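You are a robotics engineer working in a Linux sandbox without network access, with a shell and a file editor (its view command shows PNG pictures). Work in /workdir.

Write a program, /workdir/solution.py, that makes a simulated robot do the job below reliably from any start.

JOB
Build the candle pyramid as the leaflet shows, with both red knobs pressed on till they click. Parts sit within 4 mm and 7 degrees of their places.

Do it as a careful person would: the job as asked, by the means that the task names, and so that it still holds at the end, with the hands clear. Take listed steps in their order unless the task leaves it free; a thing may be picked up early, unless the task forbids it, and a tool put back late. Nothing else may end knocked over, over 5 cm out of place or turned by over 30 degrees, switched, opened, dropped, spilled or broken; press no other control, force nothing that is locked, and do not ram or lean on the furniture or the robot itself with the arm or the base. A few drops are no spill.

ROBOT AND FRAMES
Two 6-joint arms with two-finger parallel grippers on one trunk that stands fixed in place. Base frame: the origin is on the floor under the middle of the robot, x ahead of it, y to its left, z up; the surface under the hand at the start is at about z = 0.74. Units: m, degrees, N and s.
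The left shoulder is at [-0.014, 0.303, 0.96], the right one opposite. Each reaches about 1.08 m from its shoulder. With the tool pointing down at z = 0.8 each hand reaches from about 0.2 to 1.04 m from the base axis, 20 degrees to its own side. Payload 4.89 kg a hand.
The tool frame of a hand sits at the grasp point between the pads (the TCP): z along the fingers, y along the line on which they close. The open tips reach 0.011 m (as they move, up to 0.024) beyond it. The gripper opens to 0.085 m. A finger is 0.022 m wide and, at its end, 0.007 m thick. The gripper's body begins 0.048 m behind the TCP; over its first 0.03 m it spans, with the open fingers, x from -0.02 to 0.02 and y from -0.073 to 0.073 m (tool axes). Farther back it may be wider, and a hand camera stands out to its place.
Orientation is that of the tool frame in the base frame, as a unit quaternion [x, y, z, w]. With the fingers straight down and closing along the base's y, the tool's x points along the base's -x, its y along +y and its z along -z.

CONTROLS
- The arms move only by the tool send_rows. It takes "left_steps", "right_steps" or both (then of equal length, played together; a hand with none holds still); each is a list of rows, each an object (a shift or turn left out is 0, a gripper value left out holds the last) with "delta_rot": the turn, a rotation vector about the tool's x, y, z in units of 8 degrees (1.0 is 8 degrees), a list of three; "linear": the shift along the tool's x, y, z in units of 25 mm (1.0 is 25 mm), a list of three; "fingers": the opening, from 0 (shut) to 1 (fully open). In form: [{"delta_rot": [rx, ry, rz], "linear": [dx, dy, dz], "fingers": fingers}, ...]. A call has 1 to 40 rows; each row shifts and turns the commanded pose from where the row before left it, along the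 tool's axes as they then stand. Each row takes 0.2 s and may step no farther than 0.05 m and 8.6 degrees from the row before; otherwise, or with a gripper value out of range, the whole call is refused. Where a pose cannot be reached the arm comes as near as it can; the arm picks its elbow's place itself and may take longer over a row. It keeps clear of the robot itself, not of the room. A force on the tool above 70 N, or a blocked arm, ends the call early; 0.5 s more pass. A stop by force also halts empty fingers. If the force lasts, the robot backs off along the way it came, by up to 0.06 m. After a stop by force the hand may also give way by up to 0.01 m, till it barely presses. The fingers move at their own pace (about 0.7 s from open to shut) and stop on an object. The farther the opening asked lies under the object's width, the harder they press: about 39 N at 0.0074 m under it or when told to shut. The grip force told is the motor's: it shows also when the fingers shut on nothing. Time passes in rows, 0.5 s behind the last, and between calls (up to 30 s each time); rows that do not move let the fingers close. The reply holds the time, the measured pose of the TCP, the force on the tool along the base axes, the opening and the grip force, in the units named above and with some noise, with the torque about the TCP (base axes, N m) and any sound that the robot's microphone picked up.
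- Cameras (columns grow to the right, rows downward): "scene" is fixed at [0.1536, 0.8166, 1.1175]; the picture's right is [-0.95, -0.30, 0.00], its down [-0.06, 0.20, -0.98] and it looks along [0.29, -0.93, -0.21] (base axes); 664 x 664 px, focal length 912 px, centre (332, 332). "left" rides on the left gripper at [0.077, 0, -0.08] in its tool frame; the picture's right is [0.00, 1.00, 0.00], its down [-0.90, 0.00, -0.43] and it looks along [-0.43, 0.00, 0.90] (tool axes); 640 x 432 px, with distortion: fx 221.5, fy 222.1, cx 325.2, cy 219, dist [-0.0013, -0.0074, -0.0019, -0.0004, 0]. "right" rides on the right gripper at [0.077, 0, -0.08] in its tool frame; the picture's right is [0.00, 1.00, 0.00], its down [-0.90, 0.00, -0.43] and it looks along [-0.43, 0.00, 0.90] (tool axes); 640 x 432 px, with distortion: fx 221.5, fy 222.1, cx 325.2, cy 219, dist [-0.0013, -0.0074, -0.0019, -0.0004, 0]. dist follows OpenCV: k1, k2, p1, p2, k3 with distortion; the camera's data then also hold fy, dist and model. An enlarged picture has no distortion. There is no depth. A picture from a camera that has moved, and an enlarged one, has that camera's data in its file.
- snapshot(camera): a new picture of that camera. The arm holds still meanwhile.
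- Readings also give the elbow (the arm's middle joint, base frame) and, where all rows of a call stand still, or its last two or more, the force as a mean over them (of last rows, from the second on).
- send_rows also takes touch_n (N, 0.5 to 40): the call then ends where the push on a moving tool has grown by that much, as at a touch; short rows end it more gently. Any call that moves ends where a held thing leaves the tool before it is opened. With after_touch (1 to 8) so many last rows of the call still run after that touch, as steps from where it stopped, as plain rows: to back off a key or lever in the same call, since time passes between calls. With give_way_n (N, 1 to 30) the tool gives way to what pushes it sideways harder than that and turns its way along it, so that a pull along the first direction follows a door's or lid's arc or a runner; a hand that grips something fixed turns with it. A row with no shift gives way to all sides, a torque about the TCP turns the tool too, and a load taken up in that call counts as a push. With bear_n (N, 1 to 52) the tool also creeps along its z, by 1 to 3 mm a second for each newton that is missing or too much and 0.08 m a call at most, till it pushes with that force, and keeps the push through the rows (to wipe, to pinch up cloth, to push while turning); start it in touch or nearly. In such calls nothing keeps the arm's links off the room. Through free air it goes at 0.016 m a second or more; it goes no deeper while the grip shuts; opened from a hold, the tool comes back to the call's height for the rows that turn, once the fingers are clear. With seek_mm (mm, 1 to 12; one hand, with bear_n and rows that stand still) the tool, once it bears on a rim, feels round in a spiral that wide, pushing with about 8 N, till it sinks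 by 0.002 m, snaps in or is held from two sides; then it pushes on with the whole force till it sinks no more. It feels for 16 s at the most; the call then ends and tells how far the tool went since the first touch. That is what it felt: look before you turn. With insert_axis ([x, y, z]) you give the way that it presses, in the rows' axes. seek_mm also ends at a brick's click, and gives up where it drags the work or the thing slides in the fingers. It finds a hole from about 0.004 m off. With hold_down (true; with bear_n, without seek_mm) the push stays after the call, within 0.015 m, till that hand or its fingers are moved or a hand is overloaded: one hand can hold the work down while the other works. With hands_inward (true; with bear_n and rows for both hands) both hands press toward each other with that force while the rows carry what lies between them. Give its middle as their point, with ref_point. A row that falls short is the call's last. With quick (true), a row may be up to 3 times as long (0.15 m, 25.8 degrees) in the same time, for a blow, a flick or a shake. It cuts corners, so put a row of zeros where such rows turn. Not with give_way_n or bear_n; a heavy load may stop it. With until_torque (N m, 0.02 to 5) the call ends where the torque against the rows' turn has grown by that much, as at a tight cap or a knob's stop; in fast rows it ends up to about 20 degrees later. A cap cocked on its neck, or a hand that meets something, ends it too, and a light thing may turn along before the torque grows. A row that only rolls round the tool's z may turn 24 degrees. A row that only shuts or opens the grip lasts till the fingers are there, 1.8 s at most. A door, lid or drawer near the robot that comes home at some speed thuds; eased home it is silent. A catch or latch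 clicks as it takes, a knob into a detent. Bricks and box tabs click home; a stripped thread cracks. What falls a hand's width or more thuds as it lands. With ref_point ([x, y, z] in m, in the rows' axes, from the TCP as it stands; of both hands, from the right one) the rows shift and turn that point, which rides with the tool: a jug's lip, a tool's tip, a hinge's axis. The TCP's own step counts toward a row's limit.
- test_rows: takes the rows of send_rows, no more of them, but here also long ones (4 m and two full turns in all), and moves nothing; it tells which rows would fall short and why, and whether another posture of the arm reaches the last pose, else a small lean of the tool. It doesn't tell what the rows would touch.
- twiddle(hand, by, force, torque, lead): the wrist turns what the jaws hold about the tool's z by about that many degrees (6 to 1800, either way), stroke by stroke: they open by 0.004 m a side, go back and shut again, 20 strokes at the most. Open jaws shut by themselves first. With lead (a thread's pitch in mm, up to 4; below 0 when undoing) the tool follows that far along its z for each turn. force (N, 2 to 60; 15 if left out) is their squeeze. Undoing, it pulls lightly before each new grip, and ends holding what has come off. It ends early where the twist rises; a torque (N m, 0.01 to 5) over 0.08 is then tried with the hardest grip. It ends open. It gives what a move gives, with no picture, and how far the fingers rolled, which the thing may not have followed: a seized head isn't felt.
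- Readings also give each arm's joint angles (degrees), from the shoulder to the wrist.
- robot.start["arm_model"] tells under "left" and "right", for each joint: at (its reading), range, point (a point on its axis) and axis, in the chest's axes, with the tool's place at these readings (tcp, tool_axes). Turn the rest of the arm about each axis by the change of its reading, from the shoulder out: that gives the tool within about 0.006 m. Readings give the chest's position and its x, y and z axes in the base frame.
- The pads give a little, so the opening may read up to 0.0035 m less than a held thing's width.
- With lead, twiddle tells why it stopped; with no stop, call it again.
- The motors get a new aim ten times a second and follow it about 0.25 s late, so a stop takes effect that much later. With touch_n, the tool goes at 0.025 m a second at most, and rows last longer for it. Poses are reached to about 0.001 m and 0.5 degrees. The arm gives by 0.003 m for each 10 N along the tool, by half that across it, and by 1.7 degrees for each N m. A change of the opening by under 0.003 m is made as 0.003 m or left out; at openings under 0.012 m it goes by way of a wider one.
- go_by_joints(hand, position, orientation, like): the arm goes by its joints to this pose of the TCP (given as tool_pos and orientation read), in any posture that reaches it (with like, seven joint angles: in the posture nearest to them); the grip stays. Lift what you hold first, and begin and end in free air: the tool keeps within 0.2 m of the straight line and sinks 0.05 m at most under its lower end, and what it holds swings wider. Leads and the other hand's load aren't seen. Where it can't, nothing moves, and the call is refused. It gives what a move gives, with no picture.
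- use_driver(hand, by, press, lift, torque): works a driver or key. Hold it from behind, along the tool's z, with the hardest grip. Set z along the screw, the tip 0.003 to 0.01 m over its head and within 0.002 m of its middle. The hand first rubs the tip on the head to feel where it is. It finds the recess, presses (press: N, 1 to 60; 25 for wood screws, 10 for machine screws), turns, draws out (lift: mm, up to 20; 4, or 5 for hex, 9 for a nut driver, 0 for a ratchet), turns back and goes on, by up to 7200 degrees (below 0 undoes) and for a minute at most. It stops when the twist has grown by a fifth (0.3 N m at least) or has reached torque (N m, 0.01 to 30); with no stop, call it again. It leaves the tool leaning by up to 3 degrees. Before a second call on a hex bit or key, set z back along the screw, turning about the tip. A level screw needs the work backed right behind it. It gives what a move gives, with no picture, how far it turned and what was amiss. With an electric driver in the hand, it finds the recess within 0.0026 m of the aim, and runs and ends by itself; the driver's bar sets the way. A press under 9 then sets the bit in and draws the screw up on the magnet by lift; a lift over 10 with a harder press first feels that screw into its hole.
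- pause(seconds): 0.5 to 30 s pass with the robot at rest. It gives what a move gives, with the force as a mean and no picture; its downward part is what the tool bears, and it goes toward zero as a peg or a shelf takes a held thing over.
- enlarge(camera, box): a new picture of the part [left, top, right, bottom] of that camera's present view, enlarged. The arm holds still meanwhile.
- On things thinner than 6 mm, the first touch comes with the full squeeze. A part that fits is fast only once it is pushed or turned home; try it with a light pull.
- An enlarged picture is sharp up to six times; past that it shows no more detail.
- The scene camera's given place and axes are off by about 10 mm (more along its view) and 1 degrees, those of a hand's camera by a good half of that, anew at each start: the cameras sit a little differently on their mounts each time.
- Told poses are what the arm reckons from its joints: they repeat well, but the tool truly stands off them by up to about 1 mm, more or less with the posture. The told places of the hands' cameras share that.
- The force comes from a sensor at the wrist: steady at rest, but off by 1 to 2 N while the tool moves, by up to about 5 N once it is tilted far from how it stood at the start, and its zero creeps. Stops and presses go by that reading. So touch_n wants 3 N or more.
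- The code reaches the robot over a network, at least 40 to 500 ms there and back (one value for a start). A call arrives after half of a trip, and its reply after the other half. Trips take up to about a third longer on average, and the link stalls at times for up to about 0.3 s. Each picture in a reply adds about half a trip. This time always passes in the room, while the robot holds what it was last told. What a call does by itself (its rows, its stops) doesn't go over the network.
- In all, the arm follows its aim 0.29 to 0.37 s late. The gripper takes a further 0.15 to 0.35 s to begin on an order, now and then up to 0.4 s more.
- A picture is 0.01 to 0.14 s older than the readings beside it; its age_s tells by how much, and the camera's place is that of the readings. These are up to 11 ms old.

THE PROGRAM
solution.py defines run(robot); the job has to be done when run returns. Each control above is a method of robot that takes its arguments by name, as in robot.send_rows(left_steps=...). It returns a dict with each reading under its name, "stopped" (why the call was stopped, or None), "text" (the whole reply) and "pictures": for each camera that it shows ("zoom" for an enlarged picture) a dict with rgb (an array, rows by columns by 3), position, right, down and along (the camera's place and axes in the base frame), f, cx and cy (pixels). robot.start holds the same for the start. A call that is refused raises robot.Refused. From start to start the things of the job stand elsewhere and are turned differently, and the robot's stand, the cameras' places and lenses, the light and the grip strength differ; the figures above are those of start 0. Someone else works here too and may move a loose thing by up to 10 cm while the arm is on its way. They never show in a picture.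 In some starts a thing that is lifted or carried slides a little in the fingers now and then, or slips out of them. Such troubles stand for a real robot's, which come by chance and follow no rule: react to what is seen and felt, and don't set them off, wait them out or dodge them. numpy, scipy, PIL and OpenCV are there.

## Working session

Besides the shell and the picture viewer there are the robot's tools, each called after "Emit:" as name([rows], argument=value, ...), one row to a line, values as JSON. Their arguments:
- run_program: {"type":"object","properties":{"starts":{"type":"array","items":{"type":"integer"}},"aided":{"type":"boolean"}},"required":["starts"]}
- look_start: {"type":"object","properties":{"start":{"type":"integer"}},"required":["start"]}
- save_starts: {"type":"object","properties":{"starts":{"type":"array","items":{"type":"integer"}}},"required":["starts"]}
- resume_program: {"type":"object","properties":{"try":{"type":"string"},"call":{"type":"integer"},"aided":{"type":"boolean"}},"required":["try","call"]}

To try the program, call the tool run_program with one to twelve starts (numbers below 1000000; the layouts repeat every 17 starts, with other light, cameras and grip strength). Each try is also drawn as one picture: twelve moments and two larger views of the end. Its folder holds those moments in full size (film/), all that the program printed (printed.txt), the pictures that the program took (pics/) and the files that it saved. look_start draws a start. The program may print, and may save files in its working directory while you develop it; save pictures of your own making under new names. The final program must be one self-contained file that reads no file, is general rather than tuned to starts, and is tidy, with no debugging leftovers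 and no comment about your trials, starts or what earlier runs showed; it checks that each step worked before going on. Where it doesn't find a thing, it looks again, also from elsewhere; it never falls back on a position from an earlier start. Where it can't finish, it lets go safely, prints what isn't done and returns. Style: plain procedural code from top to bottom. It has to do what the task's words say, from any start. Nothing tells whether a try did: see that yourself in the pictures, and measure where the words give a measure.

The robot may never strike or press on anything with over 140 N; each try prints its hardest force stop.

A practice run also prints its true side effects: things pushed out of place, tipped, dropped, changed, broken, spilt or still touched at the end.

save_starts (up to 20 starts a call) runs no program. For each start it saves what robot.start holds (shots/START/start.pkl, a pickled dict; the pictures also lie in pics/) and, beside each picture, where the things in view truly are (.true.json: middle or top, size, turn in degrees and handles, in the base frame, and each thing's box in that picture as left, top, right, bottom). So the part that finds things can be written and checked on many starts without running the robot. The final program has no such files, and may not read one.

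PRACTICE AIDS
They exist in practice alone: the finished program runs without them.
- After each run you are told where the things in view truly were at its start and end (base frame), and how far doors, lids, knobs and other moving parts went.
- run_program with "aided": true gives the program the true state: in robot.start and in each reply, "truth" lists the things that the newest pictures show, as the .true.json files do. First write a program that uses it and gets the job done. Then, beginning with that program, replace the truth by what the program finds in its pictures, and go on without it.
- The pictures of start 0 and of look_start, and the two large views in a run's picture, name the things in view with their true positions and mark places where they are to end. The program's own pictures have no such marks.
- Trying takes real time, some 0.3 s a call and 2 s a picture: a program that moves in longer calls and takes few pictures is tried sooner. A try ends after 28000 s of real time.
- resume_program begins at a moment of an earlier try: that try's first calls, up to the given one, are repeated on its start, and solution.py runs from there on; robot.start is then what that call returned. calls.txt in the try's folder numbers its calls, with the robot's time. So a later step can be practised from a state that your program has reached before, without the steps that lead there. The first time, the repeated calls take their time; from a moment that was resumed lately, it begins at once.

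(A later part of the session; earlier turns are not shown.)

Emit:
run_program(starts=[408,411,412,413,414,415,416,417,418,420,422,423])

```text
start 408: the program ran to its end; ended at 1494 s after 977 calls; force stops 0; side effects: none; picture: runs/065_start408/film.png
truly, at the start (base frame, m): pyramid base middle [0.518, -0.315, 0.751], turned 41.0 degrees; thin candle middle [0.442, -0.045, 0.778], turned -90.0 degrees; thin candle middle [0.442, -0.115, 0.778], turned -90.0 degrees; thin candle middle [0.498, -0.045, 0.778], turned -90.0 degrees; thin candle middle [0.498, -0.115, 0.778], turned -90.0 degrees; turned pillar middle [0.555, -0.02, 0.814], turned -90.0 degrees; turned pillar middle [0.555, -0.14, 0.814], turned -90.0 degrees; wooden tree middle [0.302, -0.012, 0.752], turned 87.0 degrees; wooden snowman middle [0.652, -0.155, 0.751], turned 86.0 degrees; thin spindle middle [0.555, -0.08, 0.817], turned -90.0 degrees; white turntable middle [0.435, -0.535, 0.767], turned -90.0 degrees; green beam middle [0.352, -0.575, 0.764], turned -90.0 degrees; vane wheel middle [0.531, -0.691, 0.778], turned 93.0 degrees; round knob middle [0.395, -0.618, 0.768], turned 126.0 degrees; round knob middle [0.345, -0.697, 0.768], turned -114.0 degrees; large peg board middle [0.47, -0.605, 0.749], turned -90.0 degrees
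truly, at the end (base frame, m): pyramid base middle [0.518, -0.314, 0.751], turned 41.0 degrees; thin candle middle [0.523, -0.242, 0.781], turned -83.0 degrees; thin candle middle [0.59, -0.32, 0.781], turned -107.0 degrees; thin candle middle [0.512, -0.386, 0.781], turned -121.0 degrees; thin candle middle [0.446, -0.309, 0.781], turned -97.0 degrees; turned pillar middle [0.465, -0.359, 0.816], turned -76.0 degrees; turned pillar middle [0.571, -0.269, 0.816], turned -106.0 degrees; wooden tree middle [0.496, -0.289, 0.791], turned 61.0 degrees; wooden snowman middle [0.539, -0.339, 0.791], turned 68.0 degrees; thin spindle middle [0.518, -0.314, 0.841], turned -110.0 degrees; white turntable middle [0.518, -0.314, 0.771], turned -140.0 degrees; green beam middle [0.518, -0.314, 0.866], turned 40.0 degrees; vane wheel middle [0.518, -0.313, 0.917], turned 149.0 degrees; round knob middle [0.571, -0.269, 0.883], turned -178.0 degrees; round knob middle [0.465, -0.359, 0.883], turned -57.0 degrees; large peg board middle [0.47, -0.605, 0.749], turned -90.0 degrees
Setback: the tree is not in its seat.
The pyramid is built.

start 411: the program ran to its end; ended at 1326 s after 838 calls; force stops 0; side effects: none; picture: runs/065_start411/film.png
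truly, at the start (base frame, m): pyramid base middle [0.751, 0.036, 0.751], turned 139.0 degrees; thin candle middle [0.503, 0.161, 0.778], turned -46.0 degrees; thin candle middle [0.551, 0.111, 0.778], turned -46.0 degrees; thin candle middle [0.543, 0.2, 0.778], turned -46.0 degrees; thin candle middle [0.591, 0.15, 0.778], turned -46.0 degrees; turned pillar middle [0.566, 0.258, 0.814], turned -46.0 degrees; turned pillar middle [0.65, 0.172, 0.814], turned -46.0 degrees; wooden tree middle [0.361, 0.117, 0.751], turned -65.0 degrees; wooden snowman middle [0.511, 0.071, 0.777], turned -46.0 degrees; thin spindle middle [0.608, 0.215, 0.817], turned -46.0 degrees; white turntable middle [0.804, -0.187, 0.767], turned -41.0 degrees; green beam middle [0.789, -0.289, 0.764], turned 134.0 degrees; vane wheel middle [0.95, -0.198, 0.778], turned -41.0 degrees; round knob middle [0.86, -0.282, 0.768], turned 139.0 degrees; round knob middle [0.905, -0.322, 0.768], turned 139.0 degrees; green t-shirt middle [0.685, 0.345, 0.775], its own corners (two of the hem, then the upper outer ends) [[0.631, 0.261, 0.742], [0.705, 0.315, 0.741], [0.786, 0.346, 0.741], [0.592, 0.39, 0.741]], the middle of its top edge [0.726, 0.442, 0.748], 22% lying open
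truly, at the end (base frame, m): pyramid base middle [0.752, 0.036, 0.751], turned 139.0 degrees; thin candle middle [0.679, 0.031, 0.781], turned -69.0 degrees; thin candle middle [0.746, 0.108, 0.781], turned -69.0 degrees; thin candle middle [0.824, 0.041, 0.781], turned -60.0 degrees; thin candle middle [0.757, -0.036, 0.781], turned -68.0 degrees; turned pillar middle [0.698, 0.082, 0.816], turned -68.0 degrees; turned pillar middle [0.805, -0.01, 0.816], turned -68.0 degrees; wooden tree middle [0.729, 0.012, 0.791], turned 145.0 degrees; wooden snowman middle [0.773, 0.061, 0.791], turned -50.0 degrees; thin spindle middle [0.751, 0.036, 0.841], turned -58.0 degrees; white turntable middle [0.751, 0.036, 0.771], turned -42.0 degrees; green beam middle [0.752, 0.036, 0.866], turned 140.0 degrees; vane wheel middle [0.751, 0.036, 0.917], turned -41.0 degrees; round knob middle [0.805, -0.01, 0.883], turned 158.0 degrees; round knob middle [0.698, 0.082, 0.883], turned 158.0 degrees; green t-shirt middle [0.685, 0.345, 0.775], its own corners (two of the hem, then the upper outer ends) [[0.631, 0.261, 0.742], [0.705, 0.315, 0.741], [0.786, 0.346, 0.741], [0.592, 0.39, 0.741]], the middle of its top edge [0.726, 0.442, 0.748], 22% lying open
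The pyramid is built.

start 412: the program ran to its end; ended at 3983 s after 2523 calls; force stops 1, the hardest at 95 N; side effects: pyramid tree on the floor; pyramid knob0 on the floor; picture: runs/065_start412/film.png
truly, at the start (base frame, m): pyramid base middle [0.51, -0.359, 0.751], turned -73.0 degrees; thin candle middle [0.441, -0.095, 0.778], turned -94.0 degrees; thin candle middle [0.436, -0.165, 0.778], turned -94.0 degrees; thin candle middle [0.497, -0.099, 0.778], turned -94.0 degrees; thin candle middle [0.492, -0.169, 0.778], turned -94.0 degrees; turned pillar middle [0.555, -0.077, 0.814], turned -94.0 degrees; turned pillar middle [0.547, -0.197, 0.814], turned -94.0 degrees; wooden tree middle [0.52, -0.002, 0.751], turned -45.0 degrees; wooden snowman middle [0.299, -0.033, 0.751], turned -106.0 degrees; thin spindle middle [0.551, -0.137, 0.817], turned -94.0 degrees; white turntable middle [0.435, -0.585, 0.767], turned -90.0 degrees; green beam middle [0.352, -0.625, 0.764], turned -90.0 degrees; vane wheel middle [0.533, -0.766, 0.778], turned -15.0 degrees; round knob middle [0.4, -0.69, 0.768], turned 90.0 degrees; round knob middle [0.366, -0.773, 0.768], turned -167.0 degrees; green t-shirt middle [0.729, -0.09, 0.775], its own corners (two of the hem, then the upper outer ends) [[0.631, -0.112, 0.742], [0.721, -0.125, 0.741], [0.8, -0.161, 0.741], [0.694, 0.008, 0.741]], the middle of its top edge [0.826, -0.051, 0.748], 22% lying open
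truly, at the end (base frame, m): pyramid base middle [0.508, -0.359, 0.751], turned -72.0 degrees; thin candle middle [0.541, -0.295, 0.781], turned -110.0 degrees; thin candle middle [0.572, -0.392, 0.781], turned -133.0 degrees; thin candle middle [0.475, -0.423, 0.781], turned -124.0 degrees; thin candle middle [0.443, -0.326, 0.781], turned -94.0 degrees; turned pillar middle [0.496, -0.469, 0.752], turned -93.0 degrees; turned pillar middle [0.458, -0.34, 0.769], turned -34.0 degrees; wooden tree middle [0.08, -0.662, 0.012], turned -22.0 degrees; wooden snowman middle [0.504, -0.284, 0.771], turned 172.0 degrees; thin spindle middle [0.504, -0.524, 0.767], turned 94.0 degrees; white turntable middle [0.512, -0.376, 0.781], turned -94.0 degrees; green beam middle [0.445, -0.533, 0.774], turned 90.0 degrees; vane wheel middle [0.533, -0.766, 0.778], turned -15.0 degrees; round knob middle [0.198, -0.579, 0.012], turned 87.0 degrees; round knob middle [0.348, -0.487, 0.752], turned -100.0 degrees; large peg board middle [0.47, -0.655, 0.749], turned -90.0 degrees
Setback: the right arm did not get there: stopped in row 8 (right hand): the held thing left the tool; the commanded pose is now the measured one.
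Setback: the fingers did not get round the pillar.
Setback: the fingers did not get round the pillar.
Setback: the fingers did not get round the pillar.
Setback: the right arm did not get there: stopped in row 8 (right hand): the force on the tool passed its limit at 95 N (the readings are from after the stop); the commanded pose is now the measured one.
Setback: the knob is not where it was.
Setback: the right arm did not get there: None.
Setback: the right arm did not get there: None.
Setback: the right arm did not get there: None.
Setback: the right arm did not get there: None.
Setback: the right arm did not get there: None.
Setback: the turntable does not go in.
Setback: the turntable has slid too far in the fingers.
Setback: the turntable does not go in.
Setback: the turntable does not go in.
Setback: the turntable does not go in.
Setback: the turntable does not go in.
Not done: turntable not in place, tree or snowman not in place, tree or snowman not in place, pillar not in place, pillar not in place, spindle not in place, beam not in place, knob not in place, knob not in place, wheel not in place.

start 413: the program ran to its end; ended at 1771 s after 1048 calls; force stops 0; side effects: none; picture: runs/065_start413/film.png
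truly, at the start (base frame, m): pyramid base middle [0.63, 0.21, 0.751], turned -50.0 degrees; thin candle middle [0.422, 0.365, 0.778], turned -49.0 degrees; thin candle middle [0.468, 0.312, 0.778], turned -49.0 degrees; thin candle middle [0.464, 0.402, 0.778], turned -49.0 degrees; thin candle middle [0.51, 0.349, 0.778], turned -49.0 degrees; turned pillar middle [0.49, 0.458, 0.814], turned -49.0 degrees; turned pillar middle [0.57, 0.368, 0.814], turned -49.0 degrees; wooden tree middle [0.345, 0.252, 0.752], turned 146.0 degrees; wooden snowman middle [0.489, 0.189, 0.751], turned 82.0 degrees; thin spindle middle [0.53, 0.413, 0.817], turned -49.0 degrees; white turntable middle [0.761, 0.01, 0.767], turned -38.0 degrees; green beam middle [0.741, -0.08, 0.764], turned -38.0 degrees; vane wheel middle [0.907, 0.007, 0.778], turned -38.0 degrees; round knob middle [0.875, -0.117, 0.768], turned -163.0 degrees; round knob middle [0.855, -0.172, 0.768], turned 86.0 degrees; green t-shirt middle [0.614, 0.558, 0.775], its own corners (two of the hem, then the upper outer ends) [[0.56, 0.473, 0.742], [0.634, 0.527, 0.741], [0.715, 0.558, 0.741], [0.521, 0.602, 0.741]], the middle of its top edge [0.655, 0.654, 0.748], 22% lying open
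truly, at the end (base frame, m): pyramid base middle [0.628, 0.209, 0.751], turned -50.0 degrees; thin candle middle [0.7, 0.202, 0.781], turned -100.0 degrees; thin candle middle [0.634, 0.28, 0.781], turned -65.0 degrees; thin candle middle [0.556, 0.215, 0.781], turned -80.0 degrees; thin candle middle [0.621, 0.137, 0.781], turned -57.0 degrees; turned pillar middle [0.673, 0.155, 0.816], turned -73.0 degrees; turned pillar middle [0.583, 0.262, 0.816], turned -42.0 degrees; wooden tree middle [0.6, 0.19, 0.791], turned -46.0 degrees; wooden snowman middle [0.654, 0.228, 0.791], turned -100.0 degrees; thin spindle middle [0.627, 0.209, 0.841], turned -73.0 degrees; white turntable middle [0.627, 0.209, 0.771], turned -55.0 degrees; green beam middle [0.628, 0.209, 0.866], turned -50.0 degrees; vane wheel middle [0.627, 0.209, 0.917], turned -15.0 degrees; round knob middle [0.583, 0.262, 0.883], turned -124.0 degrees; round knob middle [0.673, 0.155, 0.883], turned 110.0 degrees; small peg board middle [0.467, 0.357, 0.749], turned -49.0 degrees
Setback: the tree is not in its seat.
The pyramid is built.

start 414: the program ran to its end; ended at 1693 s after 964 calls; force stops 0; side effects: none; picture: runs/065_start414/film.png
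truly, at the start (base frame, m): pyramid base middle [0.676, 0.07, 0.751], turned 62.0 degrees; thin candle middle [0.39, 0.191, 0.778], turned -46.0 degrees; thin candle middle [0.439, 0.141, 0.778], turned -46.0 degrees; thin candle middle [0.43, 0.23, 0.778], turned -46.0 degrees; thin candle middle [0.479, 0.18, 0.778], turned -46.0 degrees; turned pillar middle [0.454, 0.288, 0.814], turned -46.0 degrees; turned pillar middle [0.538, 0.202, 0.814], turned -46.0 degrees; wooden tree middle [0.471, 0.04, 0.752], turned -140.0 degrees; wooden snowman middle [0.509, 0.055, 0.752], turned 54.0 degrees; thin spindle middle [0.496, 0.245, 0.817], turned -46.0 degrees; white turntable middle [0.782, -0.123, 0.767], turned -49.0 degrees; green beam middle [0.746, -0.208, 0.764], turned -49.0 degrees; vane wheel middle [0.996, -0.181, 0.778], turned -164.0 degrees; round knob middle [0.825, -0.225, 0.768], turned 131.0 degrees; round knob middle [0.846, -0.286, 0.768], turned -121.0 degrees; green t-shirt middle [0.614, 0.416, 0.775], its own corners (two of the hem, then the upper outer ends) [[0.56, 0.332, 0.742], [0.634, 0.386, 0.741], [0.715, 0.417, 0.741], [0.521, 0.461, 0.741]], the middle of its top edge [0.655, 0.512, 0.748], 22% lying open
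truly, at the end (base frame, m): pyramid base middle [0.675, 0.07, 0.751], turned 62.0 degrees; thin candle middle [0.696, 0.001, 0.781], turned -85.0 degrees; thin candle middle [0.744, 0.091, 0.781], turned -48.0 degrees; thin candle middle [0.655, 0.139, 0.781], turned -60.0 degrees; thin candle middle [0.606, 0.049, 0.781], turned -71.0 degrees; turned pillar middle [0.642, 0.009, 0.816], turned -62.0 degrees; turned pillar middle [0.708, 0.132, 0.816], turned -87.0 degrees; wooden tree middle [0.647, 0.086, 0.791], turned -109.0 degrees; wooden snowman middle [0.705, 0.054, 0.791], turned -94.0 degrees; thin spindle middle [0.676, 0.07, 0.841], turned -60.0 degrees; white turntable middle [0.676, 0.07, 0.771], turned -119.0 degrees; green beam middle [0.675, 0.07, 0.866], turned 62.0 degrees; vane wheel middle [0.676, 0.07, 0.917], turned -154.0 degrees; round knob middle [0.708, 0.131, 0.883], turned 163.0 degrees; round knob middle [0.642, 0.009, 0.883], turned -89.0 degrees; green t-shirt middle [0.614, 0.416, 0.775], its own corners (two of the hem, then the upper outer ends) [[0.56, 0.332, 0.742], [0.634, 0.386, 0.741], [0.715, 0.417, 0.741], [0.521, 0.461, 0.741]], the middle of its top edge [0.655, 0.512, 0.748], 22% lying open
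Setback: the turntable slipped out of the fingers.
Setback: there is no room to press the knob home.
The pyramid is built.

start 415: the program ran to its end; ended at 978 s after 580 calls; force stops 0; side effects: pyramid tree on the floor; picture: runs/065_start415/film.png
truly, at the start (base frame, m): pyramid base middle [0.715, 0.106, 0.751], turned 58.0 degrees; thin candle middle [0.464, 0.242, 0.778], turned -45.0 degrees; thin candle middle [0.514, 0.193, 0.778], turned -45.0 degrees; thin candle middle [0.504, 0.282, 0.778], turned -45.0 degrees; thin candle middle [0.553, 0.232, 0.778], turned -45.0 degrees; turned pillar middle [0.526, 0.34, 0.814], turned -45.0 degrees; turned pillar middle [0.611, 0.255, 0.814], turned -45.0 degrees; wooden tree middle [0.42, 0.09, 0.751], turned 155.0 degrees; wooden snowman middle [0.321, 0.182, 0.752], turned 13.0 degrees; thin spindle middle [0.569, 0.297, 0.817], turned -45.0 degrees; white turntable middle [0.81, -0.085, 0.767], turned -45.0 degrees; green beam middle [0.78, -0.172, 0.764], turned -45.0 degrees; vane wheel middle [0.955, -0.104, 0.778], turned -45.0 degrees; round knob middle [0.916, -0.233, 0.768], turned 111.0 degrees; round knob middle [0.882, -0.261, 0.768], turned 32.0 degrees; green t-shirt middle [0.65, 0.451, 0.775], its own corners (two of the hem, then the upper outer ends) [[0.596, 0.367, 0.742], [0.669, 0.421, 0.741], [0.75, 0.452, 0.741], [0.556, 0.496, 0.741]], the middle of its top edge [0.691, 0.548, 0.748], 22% lying open
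truly, at the end (base frame, m): pyramid base middle [0.715, 0.106, 0.751], turned 58.0 degrees; thin candle middle [0.464, 0.242, 0.778], turned -45.0 degrees; thin candle middle [0.514, 0.193, 0.778], turned -45.0 degrees; thin candle middle [0.504, 0.282, 0.778], turned -45.0 degrees; thin candle middle [0.553, 0.232, 0.778], turned -45.0 degrees; turned pillar middle [0.526, 0.34, 0.814], turned -45.0 degrees; turned pillar middle [0.611, 0.255, 0.814], turned -45.0 degrees; wooden tree middle [0.354, -0.59, 0.012], turned -26.0 degrees; wooden snowman middle [0.743, 0.089, 0.791], turned -8.0 degrees; thin spindle middle [0.569, 0.297, 0.817], turned -45.0 degrees; white turntable middle [0.715, 0.106, 0.771], turned -121.0 degrees; green beam middle [0.78, -0.172, 0.764], turned -45.0 degrees; vane wheel middle [0.955, -0.104, 0.778], turned -45.0 degrees; round knob middle [0.916, -0.233, 0.768], turned 111.0 degrees; round knob middle [0.882, -0.261, 0.768], turned 32.0 degrees; green t-shirt middle [0.65, 0.453, 0.77], its own corners (two of the hem, then the upper outer ends) [[0.596, 0.367, 0.742], [0.67, 0.421, 0.742], [0.749, 0.455, 0.741], [0.556, 0.496, 0.741]], the middle of its top edge [0.69, 0.549, 0.748], 23% lying open
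Setback: the snowman is not in its seat.
Setback: the tree is not in its seat.
Setback: the tree is not where it was.
Setback: the fingers did not get round the tree.
Setback: the tree is not where it was.
Setback: the tree is not where it was.
Not done: tree or snowman not in place, candle not in place, candle not in place, candle not in place, candle not in place, pillar not in place, pillar not in place, spindle not in place, beam not in place, knob not in place, knob not in place, wheel not in place.

start 416: the program ran to its end; ended at 1541 s after 944 calls; force stops 0; side effects: none; picture: runs/065_start416/film.png
truly, at the start (base frame, m): pyramid base middle [0.651, 0.062, 0.751], turned -158.0 degrees; thin candle middle [0.401, 0.214, 0.778], turned -48.0 degrees; thin candle middle [0.448, 0.162, 0.778], turned -48.0 degrees; thin candle middle [0.443, 0.252, 0.778], turned -48.0 degrees; thin candle middle [0.49, 0.199, 0.778], turned -48.0 degrees; turned pillar middle [0.469, 0.308, 0.814], turned -48.0 degrees; turned pillar middle [0.549, 0.218, 0.814], turned -48.0 degrees; wooden tree middle [0.565, 0.315, 0.753], turned 130.0 degrees; wooden snowman middle [0.465, 0.045, 0.751], turned 44.0 degrees; thin spindle middle [0.509, 0.263, 0.817], turned -48.0 degrees; white turntable middle [0.772, -0.126, 0.767], turned -55.0 degrees; green beam middle [0.789, -0.301, 0.764], turned 129.0 degrees; vane wheel middle [0.911, -0.171, 0.778], turned -55.0 degrees; round knob middle [0.804, -0.232, 0.768], turned 125.0 degrees; round knob middle [0.859, -0.28, 0.768], turned -155.0 degrees; green t-shirt middle [0.614, 0.416, 0.775], its own corners (two of the hem, then the upper outer ends) [[0.56, 0.332, 0.742], [0.634, 0.386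, 0.741], [0.715, 0.417, 0.741], [0.521, 0.461, 0.741]], the middle of its top edge [0.655, 0.512, 0.748], 22% lying open
truly, at the end (base frame, m): pyramid base middle [0.651, 0.063, 0.751], turned -158.0 degrees; thin candle middle [0.717, 0.034, 0.781], turned -44.0 degrees; thin candle middle [0.622, -0.003, 0.781], turned -57.0 degrees; thin candle middle [0.584, 0.091, 0.781], turned -45.0 degrees; thin candle middle [0.679, 0.129, 0.781], turned -45.0 degrees; turned pillar middle [0.586, 0.037, 0.816], turned -60.0 degrees; turned pillar middle [0.716, 0.089, 0.816], turned -69.0 degrees; wooden tree middle [0.638, 0.094, 0.791], turned 69.0 degrees; wooden snowman middle [0.663, 0.033, 0.791], turned 46.0 degrees; thin spindle middle [0.651, 0.063, 0.841], turned -84.0 degrees; white turntable middle [0.651, 0.063, 0.771], turned 23.0 degrees; green beam middle [0.651, 0.063, 0.866], turned -158.0 degrees; vane wheel middle [0.651, 0.064, 0.917], turned -50.0 degrees; round knob middle [0.716, 0.089, 0.883], turned 146.0 degrees; round knob middle [0.585, 0.037, 0.883], turned -133.0 degrees; green t-shirt middle [0.614, 0.416, 0.775], its own corners (two of the hem, then the upper outer ends) [[0.56, 0.332, 0.742], [0.634, 0.386, 0.741], [0.715, 0.417, 0.741], [0.521, 0.461, 0.741]], the middle of its top edge [0.655, 0.512, 0.748], 22% lying open
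Setback: the tree slipped out of the fingers.
Setback: the knob is not where it was.
The pyramid is built.

start 417: the program ran to its end; ended at 1532 s after 1050 calls; force stops 0; side effects: none; picture: runs/065_start417/film.png
truly, at the start (base frame, m): pyramid base middle [0.682, 0.018, 0.751], turned -40.0 degrees; thin candle middle [0.463, 0.185, 0.778], turned -44.0 degrees; thin candle middle [0.513, 0.136, 0.778], turned -44.0 degrees; thin candle middle [0.502, 0.225, 0.778], turned -44.0 degrees; thin candle middle [0.552, 0.177, 0.778], turned -44.0 degrees; turned pillar middle [0.524, 0.284, 0.814], turned -44.0 degrees; turned pillar middle [0.61, 0.2, 0.814], turned -44.0 degrees; wooden tree middle [0.565, 0.061, 0.751], turned -2.0 degrees; wooden snowman middle [0.474, 0.095, 0.777], turned -44.0 degrees; thin spindle middle [0.567, 0.242, 0.817], turned -44.0 degrees; white turntable middle [0.811, -0.156, 0.767], turned -48.0 degrees; green beam middle [0.776, -0.241, 0.764], turned -48.0 degrees; vane wheel middle [1.004, -0.221, 0.778], turned 148.0 degrees; round knob middle [0.845, -0.242, 0.768], turned -47.0 degrees; round knob middle [0.895, -0.302, 0.768], turned 132.0 degrees; green t-shirt middle [0.65, 0.381, 0.775], its own corners (two of the hem, then the upper outer ends) [[0.596, 0.297, 0.742], [0.669, 0.35, 0.741], [0.75, 0.382, 0.741], [0.556, 0.426, 0.741]], the middle of its top edge [0.691, 0.477, 0.748], 22% lying open
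truly, at the end (base frame, m): pyramid base middle [0.68, 0.016, 0.751], turned -40.0 degrees; thin candle middle [0.674, 0.088, 0.781], turned -66.0 degrees; thin candle middle [0.752, 0.023, 0.781], turned -42.0 degrees; thin candle middle [0.608, 0.01, 0.781], turned -57.0 degrees; thin candle middle [0.687, -0.055, 0.781], turned -41.0 degrees; turned pillar middle [0.734, -0.028, 0.816], turned -57.0 degrees; turned pillar middle [0.627, 0.061, 0.816], turned -65.0 degrees; wooden tree middle [0.66, -0.01, 0.791], turned 103.0 degrees; wooden snowman middle [0.699, 0.042, 0.791], turned -105.0 degrees; thin spindle middle [0.68, 0.016, 0.841], turned -66.0 degrees; white turntable middle [0.68, 0.016, 0.771], turned -37.0 degrees; green beam middle [0.68, 0.017, 0.866], turned -40.0 degrees; vane wheel middle [0.68, 0.016, 0.917], turned 177.0 degrees; round knob middle [0.734, -0.028, 0.883], turned -26.0 degrees; round knob middle [0.627, 0.061, 0.883], turned 154.0 degrees; green t-shirt middle [0.65, 0.381, 0.775], its own corners (two of the hem, then the upper outer ends) [[0.596, 0.297, 0.742], [0.669, 0.35, 0.741], [0.75, 0.382, 0.741], [0.556, 0.426, 0.741]], the middle of its top edge [0.691, 0.477, 0.748], 22% lying open
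Setback: the tree is not in its seat.
The pyramid is built.

start 418: the program ran to its end; ended at 1240 s after 818 calls; force stops 0; side effects: none; picture: runs/065_start418/film.png
truly, at the start (base frame, m): pyramid base middle [0.642, 0.056, 0.751], turned -33.0 degrees; thin candle middle [0.436, 0.244, 0.778], turned -47.0 degrees; thin candle middle [0.484, 0.193, 0.778], turned -47.0 degrees; thin candle middle [0.476, 0.283, 0.778], turned -47.0 degrees; thin candle middle [0.524, 0.232, 0.778], turned -47.0 degrees; turned pillar middle [0.5, 0.34, 0.814], turned -47.0 degrees; turned pillar middle [0.583, 0.253, 0.814], turned -47.0 degrees; wooden tree middle [0.324, 0.158, 0.751], turned -32.0 degrees; wooden snowman middle [0.518, 0.07, 0.751], turned -152.0 degrees; thin spindle middle [0.542, 0.296, 0.817], turned -47.0 degrees; white turntable middle [0.771, -0.131, 0.767], turned -45.0 degrees; green beam middle [0.741, -0.218, 0.764], turned -45.0 degrees; vane wheel middle [0.977, -0.187, 0.778], turned -90.0 degrees; round knob middle [0.821, -0.23, 0.768], turned 135.0 degrees; round knob middle [0.855, -0.331, 0.768], turned -101.0 degrees; green t-shirt middle [0.614, 0.416, 0.775], its own corners (two of the hem, then the upper outer ends) [[0.56, 0.332, 0.742], [0.634, 0.386, 0.741], [0.715, 0.417, 0.741], [0.521, 0.461, 0.741]], the middle of its top edge [0.655, 0.512, 0.748], 22% lying open
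truly, at the end (base frame, m): pyramid base middle [0.641, 0.055, 0.751], turned -33.0 degrees; thin candle middle [0.626, 0.126, 0.781], turned -38.0 degrees; thin candle middle [0.712, 0.07, 0.781], turned -61.0 degrees; thin candle middle [0.571, 0.04, 0.781], turned -76.0 degrees; thin candle middle [0.656, -0.015, 0.781], turned -53.0 degrees; turned pillar middle [0.7, 0.017, 0.816], turned -68.0 degrees; turned pillar middle [0.583, 0.093, 0.816], turned -77.0 degrees; wooden tree middle [0.623, 0.027, 0.791], turned 49.0 degrees; wooden snowman middle [0.66, 0.082, 0.791], turned -170.0 degrees; thin spindle middle [0.642, 0.055, 0.841], turned -65.0 degrees; white turntable middle [0.642, 0.055, 0.771], turned -34.0 degrees; green beam middle [0.641, 0.056, 0.866], turned -33.0 degrees; vane wheel middle [0.642, 0.055, 0.917], turned -68.0 degrees; round knob middle [0.583, 0.093, 0.883], turned 162.0 degrees; round knob middle [0.7, 0.017, 0.883], turned -79.0 degrees; green t-shirt middle [0.614, 0.416, 0.775], its own corners (two of the hem, then the upper outer ends) [[0.56, 0.332, 0.742], [0.634, 0.386, 0.741], [0.715, 0.417, 0.741], [0.521, 0.461, 0.741]], the middle of its top edge [0.655, 0.512, 0.748], 22% lying open
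The pyramid is built.

start 420: the program ran to its end; ended at 1187 s after 813 calls; force stops 0; side effects: none; picture: runs/065_start420/film.png
truly, at the start (base frame, m): pyramid base middle [0.627, 0.047, 0.751], turned 151.0 degrees; thin candle middle [0.415, 0.21, 0.778], turned -45.0 degrees; thin candle middle [0.465, 0.161, 0.778], turned -45.0 degrees; thin candle middle [0.455, 0.25, 0.778], turned -45.0 degrees; thin candle middle [0.504, 0.2, 0.778], turned -45.0 degrees; turned pillar middle [0.477, 0.308, 0.814], turned -45.0 degrees; turned pillar middle [0.562, 0.223, 0.814], turned -45.0 degrees; wooden tree middle [0.299, 0.136, 0.751], turned -37.0 degrees; wooden snowman middle [0.346, 0.081, 0.751], turned 163.0 degrees; thin spindle middle [0.52, 0.265, 0.817], turned -45.0 degrees; white turntable middle [0.763, -0.14, 0.767], turned -46.0 degrees; green beam middle [0.732, -0.227, 0.764], turned -46.0 degrees; vane wheel middle [0.908, -0.162, 0.778], turned -46.0 degrees; round knob middle [0.811, -0.24, 0.768], turned 134.0 degrees; round knob middle [0.854, -0.282, 0.768], turned 134.0 degrees; green t-shirt middle [0.614, 0.416, 0.775], its own corners (two of the hem, then the upper outer ends) [[0.56, 0.332, 0.742], [0.634, 0.386, 0.741], [0.715, 0.417, 0.741], [0.521, 0.461, 0.741]], the middle of its top edge [0.655, 0.512, 0.748], 22% lying open
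truly, at the end (base frame, m): pyramid base middle [0.627, 0.046, 0.751], turned 151.0 degrees; thin candle middle [0.607, 0.116, 0.781], turned -56.0 degrees; thin candle middle [0.696, 0.066, 0.781], turned -32.0 degrees; thin candle middle [0.557, 0.026, 0.78], turned -71.0 degrees; thin candle middle [0.646, -0.023, 0.781], turned -47.0 degrees; turned pillar middle [0.688, 0.012, 0.816], turned -86.0 degrees; turned pillar middle [0.566, 0.08, 0.816], turned -47.0 degrees; wooden tree middle [0.611, 0.017, 0.791], turned -176.0 degrees; wooden snowman middle [0.642, 0.075, 0.791], turned 102.0 degrees; thin spindle middle [0.627, 0.047, 0.841], turned -58.0 degrees; white turntable middle [0.626, 0.046, 0.771], turned -28.0 degrees; green beam middle [0.627, 0.046, 0.866], turned -29.0 degrees; vane wheel middle [0.627, 0.047, 0.917], turned -29.0 degrees; round knob middle [0.688, 0.012, 0.883], turned 150.0 degrees; round knob middle [0.566, 0.08, 0.883], turned 165.0 degrees; green t-shirt middle [0.614, 0.416, 0.775], its own corners (two of the hem, then the upper outer ends) [[0.56, 0.332, 0.742], [0.634, 0.386, 0.741], [0.715, 0.417, 0.741], [0.521, 0.461, 0.741]], the middle of its top edge [0.655, 0.512, 0.748], 22% lying open
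The pyramid is built.

start 422: the program ran to its end; ended at 1193 s after 806 calls; force stops 0; side effects: none; picture: runs/065_start422/film.png
truly, at the start (base frame, m): pyramid base middle [0.668, 0.152, 0.751], turned -115.0 degrees; thin candle middle [0.448, 0.322, 0.778], turned -53.0 degrees; thin candle middle [0.49, 0.266, 0.778], turned -53.0 degrees; thin candle middle [0.493, 0.355, 0.778], turned -53.0 degrees; thin candle middle [0.535, 0.299, 0.778], turned -53.0 degrees; turned pillar middle [0.524, 0.409, 0.814], turned -53.0 degrees; turned pillar middle [0.596, 0.313, 0.814], turned -53.0 degrees; wooden tree middle [0.403, 0.288, 0.778], turned -53.0 degrees; wooden snowman middle [0.525, 0.146, 0.751], turned 41.0 degrees; thin spindle middle [0.56, 0.361, 0.817], turned -53.0 degrees; white turntable middle [0.792, -0.035, 0.767], turned -45.0 degrees; green beam middle [0.762, -0.122, 0.764], turned -45.0 degrees; vane wheel middle [1.002, -0.081, 0.778], turned 46.0 degrees; round knob middle [0.841, -0.134, 0.768], turned 135.0 degrees; round knob middle [0.868, -0.241, 0.768], turned 129.0 degrees; green t-shirt middle [0.65, 0.522, 0.775], its own corners (two of the hem, then the upper outer ends) [[0.596, 0.438, 0.742], [0.669, 0.492, 0.741], [0.75, 0.523, 0.741], [0.556, 0.567, 0.741]], the middle of its top edge [0.691, 0.618, 0.748], 22% lying open
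truly, at the end (base frame, m): pyramid base middle [0.668, 0.152, 0.751], turned -115.0 degrees; thin candle middle [0.736, 0.178, 0.781], turned -74.0 degrees; thin candle middle [0.694, 0.085, 0.781], turned -51.0 degrees; thin candle middle [0.643, 0.22, 0.781], turned -50.0 degrees; thin candle middle [0.601, 0.127, 0.781], turned -67.0 degrees; turned pillar middle [0.64, 0.089, 0.816], turned -82.0 degrees; turned pillar middle [0.697, 0.216, 0.816], turned -51.0 degrees; wooden tree middle [0.638, 0.166, 0.791], turned -54.0 degrees; wooden snowman middle [0.698, 0.139, 0.791], turned 163.0 degrees; thin spindle middle [0.668, 0.152, 0.841], turned -76.0 degrees; white turntable middle [0.668, 0.152, 0.771], turned -114.0 degrees; green beam middle [0.668, 0.152, 0.866], turned -114.0 degrees; vane wheel middle [0.668, 0.152, 0.917], turned 66.0 degrees; round knob middle [0.697, 0.216, 0.883], turned 156.0 degrees; round knob middle [0.639, 0.089, 0.883], turned 165.0 degrees; green t-shirt middle [0.65, 0.522, 0.775], its own corners (two of the hem, then the upper outer ends) [[0.596, 0.438, 0.742], [0.669, 0.492, 0.741], [0.75, 0.523, 0.741], [0.556, 0.567, 0.741]], the middle of its top edge [0.691, 0.618, 0.748], 22% lying open
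The pyramid is built.

start 423: the program ran to its end; ended at 1531 s after 835 calls; force stops 0; side effects: none; picture: runs/065_start423/film.png
truly, at the start (base frame, m): pyramid base middle [0.631, 0.053, 0.751], turned -127.0 degrees; thin candle middle [0.419, 0.212, 0.778], turned -44.0 degrees; thin candle middle [0.469, 0.164, 0.778], turned -44.0 degrees; thin candle middle [0.457, 0.252, 0.778], turned -44.0 degrees; thin candle middle [0.508, 0.204, 0.778], turned -44.0 degrees; turned pillar middle [0.478, 0.311, 0.814], turned -44.0 degrees; turned pillar middle [0.565, 0.228, 0.814], turned -44.0 degrees; wooden tree middle [0.331, 0.276, 0.752], turned 82.0 degrees; wooden snowman middle [0.383, 0.045, 0.751], turned -53.0 degrees; thin spindle middle [0.522, 0.27, 0.817], turned -44.0 degrees; white turntable middle [0.747, -0.143, 0.767], turned -36.0 degrees; green beam middle [0.73, -0.233, 0.764], turned -36.0 degrees; vane wheel middle [0.893, -0.141, 0.778], turned -36.0 degrees; round knob middle [0.81, -0.233, 0.768], turned 144.0 degrees; round knob middle [0.872, -0.298, 0.768], turned -5.0 degrees; green t-shirt middle [0.614, 0.416, 0.775], its own corners (two of the hem, then the upper outer ends) [[0.56, 0.332, 0.742], [0.634, 0.386, 0.741], [0.715, 0.417, 0.741], [0.521, 0.461, 0.741]], the middle of its top edge [0.655, 0.512, 0.748], 22% lying open
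truly, at the end (base frame, m): pyramid base middle [0.631, 0.052, 0.751], turned -126.0 degrees; thin candle middle [0.702, 0.063, 0.781], turned -76.0 degrees; thin candle middle [0.642, -0.019, 0.781], turned -76.0 degrees; thin candle middle [0.619, 0.123, 0.781], turned -53.0 degrees; thin candle middle [0.559, 0.041, 0.781], turned -62.0 degrees; turned pillar middle [0.672, 0.109, 0.816], turned -76.0 degrees; turned pillar middle [0.59, -0.005, 0.816], turned -52.0 degrees; wooden tree middle [0.603, 0.071, 0.791], turned -77.0 degrees; wooden snowman middle [0.657, 0.034, 0.791], turned -117.0 degrees; thin spindle middle [0.63, 0.052, 0.841], turned -62.0 degrees; white turntable middle [0.63, 0.052, 0.771], turned 56.0 degrees; green beam middle [0.631, 0.052, 0.866], turned 54.0 degrees; vane wheel middle [0.63, 0.052, 0.917], turned -18.0 degrees; round knob middle [0.672, 0.109, 0.883], turned 168.0 degrees; round knob middle [0.59, -0.005, 0.883], turned 19.0 degrees; green t-shirt middle [0.614, 0.416, 0.775], its own corners (two of the hem, then the upper outer ends) [[0.56, 0.332, 0.742], [0.634, 0.386, 0.741], [0.715, 0.417, 0.741], [0.521, 0.461, 0.741]], the middle of its top edge [0.655, 0.512, 0.748], 22% lying open
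The pyramid is built.
```

```bash
cd /workdir/runs; grep -n "TROUBLE" 065_start412/log.txt | cut -c1-150 | head -8; n=$(grep -n TROUBLE 065_start412/log.txt | head -1 | cut -d: -f1); sed -n "$((n-22)),$((n+32))p" 065_start412/log.txt | cut -c1-210
```

```text
228:[1108|740] TROUBLE the right arm did not get there: stopped in row 8 (right hand): the held thing left the tool; the commanded pose is now the mea
256:[1254|825] TROUBLE the fingers did not get round the pillar
275:[1371|884] TROUBLE the fingers did not get round the pillar
294:[1490|946] TROUBLE the fingers did not get round the pillar
375:[1730|1048] TROUBLE the right arm did not get there: stopped in row 8 (right hand): the force on the tool passed its limit at 95 N (the readings a
450:[1878|1124] TROUBLE the knob is not where it was
515:[1985|1174] TROUBLE the right arm did not get there: None
517:[1987|1175] TROUBLE the right arm did not get there: None
[1004|658]   shut 23.7 [ 0.4 -1.1 -0.6] [-0.24 -0.09  0.33]
[1014|667]   top pillar [116, 117] share 0.71 moved [-0.26 -0.13 -0.03] tilt 0.14
[1016|670]    grip 118 0.88 0.9
[1016|670]   grip 118 share 0.88 shift [-0.11 -0.24 -0.02] foot [-0.26  0.07 -0.02] turn [ 0.04  0.13 -0.  ]
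[1021|673]   lower [ 0.52 -0.3   0.33] [ 0.7 -0.7  0.7] True []
[1028|681]   inspect knob [119, 120] share 0.6 moved [ 0.07 -0.34  0.26] at [ 0.53 -0.43  0.87] tilt 0.04
[1028|681]   seated knob True 0.66 0.52 0.04 False
[1036|686]    tips [ 0.56 -0.3  -6.79] []
[1042|689]    pressed 10.5 10.6 [ 0.1 -0.8] ['heard: snap']
[1052|699]   inspect knob [121, 122] share 0.73 moved [ 0.03  0.37 -0.8 ] at [ 0.53 -0.43  0.87] tilt 0.42
[1052|699]   seated knob True 0.34 -0.29 0.42 True
[1052|699] knob (-70, 0, 112) right ('slant', 0, 'wide', 24, 'firm', np.float64(8.0), 'cost', np.float64(0.2)) 
[1060|705]   inspect knob [123, 124] share 0.95 moved [ 1.08 -0.53 -1.76] at [ 0.4  -0.69  0.76] tilt 0.16
[1060|705] knob (-70, 0, 112) right ('slant', 0, 'wide', 24, 'firm', np.float64(8.0), 'cost', np.float64(0.35)) 
[1072|712]   shut 23.7 [ 0.6 -0.7 -0.7] [-0.46 -0.42  0.08]
[1073|713]    carry [[0.4, -0.69, 0.81], [0.4, -0.69, 0.93], [0.43, -0.32, 0.93], [0.49, -0.29, 0.93], [0.49, -0.29, 0.93]]
[1084|721]   top pillar [125, 126] share 0.62 moved [0.31 0.24 0.71] tilt 0.05
[1086|724]    grip 127 0.73 0.94
[1086|724]   grip 127 share 0.94 shift [-0.53 -0.24  0.66] foot [-0.65  0.29  0.66] turn [ 0.02  0.6  -0.  ]
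[1095|729]   lower [ 0.39 -0.16  0.79] [ 0.3 -0.5  0.4] True []
[1104|737]   inspect knob [128, 129] share 0.72 moved [0.28 0.1  0.66] at [ 0.49 -0.29  0.87] tilt 0.54
[1104|737]   seated knob True 0.65 0.76 0.54 False
[1108|740] TROUBLE the right arm did not get there: stopped in row 8 (right hand): the held thing left the tool; the commanded pose is now the measured one
[1122|751] overview right [130, 131, 132]
[1139|765] overview left [133, 134, 135, 136]
[1139|765]   find base 0.44 0.52 [ 0.51 -0.36  0.76] -72.65
[1158|776] review [137, 138, 139] 0.91 [-0.04  0.16 -0.  ]
[1158|776]   review snowman 0.55 [1.3  0.09 0.81]
[1158|776]   review tree 0.2 [ 3.94 -0.33  0.61]
[1166|782]   inspect tree [140, 141] share 0.07 moved [-1.18  4.54 -0.02] at [ 0.47 -0.36  0.76] tilt 0.52
[1171|788]    near 0.85 [(0.29, 5), (0.27, 156), (0.22, 0), (0.21, 122), (0.21, 117)]
[1171|788]   again tree [142, 143] share 0.29 moved [-19.47  25.79   2.27] tilt 4.57
[1171|788]   seated tree False 0.62 -0.38 0.07 False
[1171|788]    holes 0.61 [2]
[1171|788]   review turntable 0.75 [0.44 0.53 1.41]
[1171|788]   review candle 0.66 [ 0.39 -1.59  0.6 ]
[1171|788]   review candle 0.69 [ 0.52 -1.64  0.72]
[1171|788]   review candle 0.75 [ 0.66 -1.26  0.52]
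[1171|788]   review candle 0.68 [0.72 0.07 0.2 ]
[1171|788]   review pillar 0.23 [ 4.05 -1.25  0.79]
[1195|794]   inspect pillar [144, 145] share 0.46 moved [ 3.21  5.41 -0.44] at [ 0.53 -0.42  0.75] tilt 4.44
[1202|800]    near 0.8 [(0.3, 144), (0.26, 93), (0.26, 38), (0.24, 80), (0.23, 159)]
[1202|800]   again pillar [146, 147] share 0.62 moved [2.59 6.27 9.49] tilt 4.79
[1223|806]   base [148, 149] share 0.95 moved [ 0.1  -0.21 -0.39] 0.11 0.04
[1223|806]   seated pillar True 11.86 9.92 4.8 False
[1223|806]   review pillar 0.42 [0.39 1.72 0.33]
[1230|812]   inspect pillar [150, 151] share 0.6 moved [ 0.09 -0.55  1.55] at [ 0.49 -0.29  0.75] tilt 6.23
[1238|818]   base [152, 153] share 0.77 moved [0.2  0.05 0.03] -0.09 0.02
[1238|818]   seated pillar True 6.68 1.22 6.23 False
[1253|824]   shut 23.7 [ 0.3 -0.5  0.6] [ 0.18 -0.06  0.3 ]
[1254|825] TROUBLE the fingers did not get round the pillar
[1273|837] overview right [154, 155, 156]
[1288|848] overview left [157, 158, 159]
[1288|848]   find base 0.53 0.52 [ 0.51 -0.36  0.76] -72.74
[1307|859] review [160, 161, 162] 0.84 [-0.47  0.17  0.33]
```

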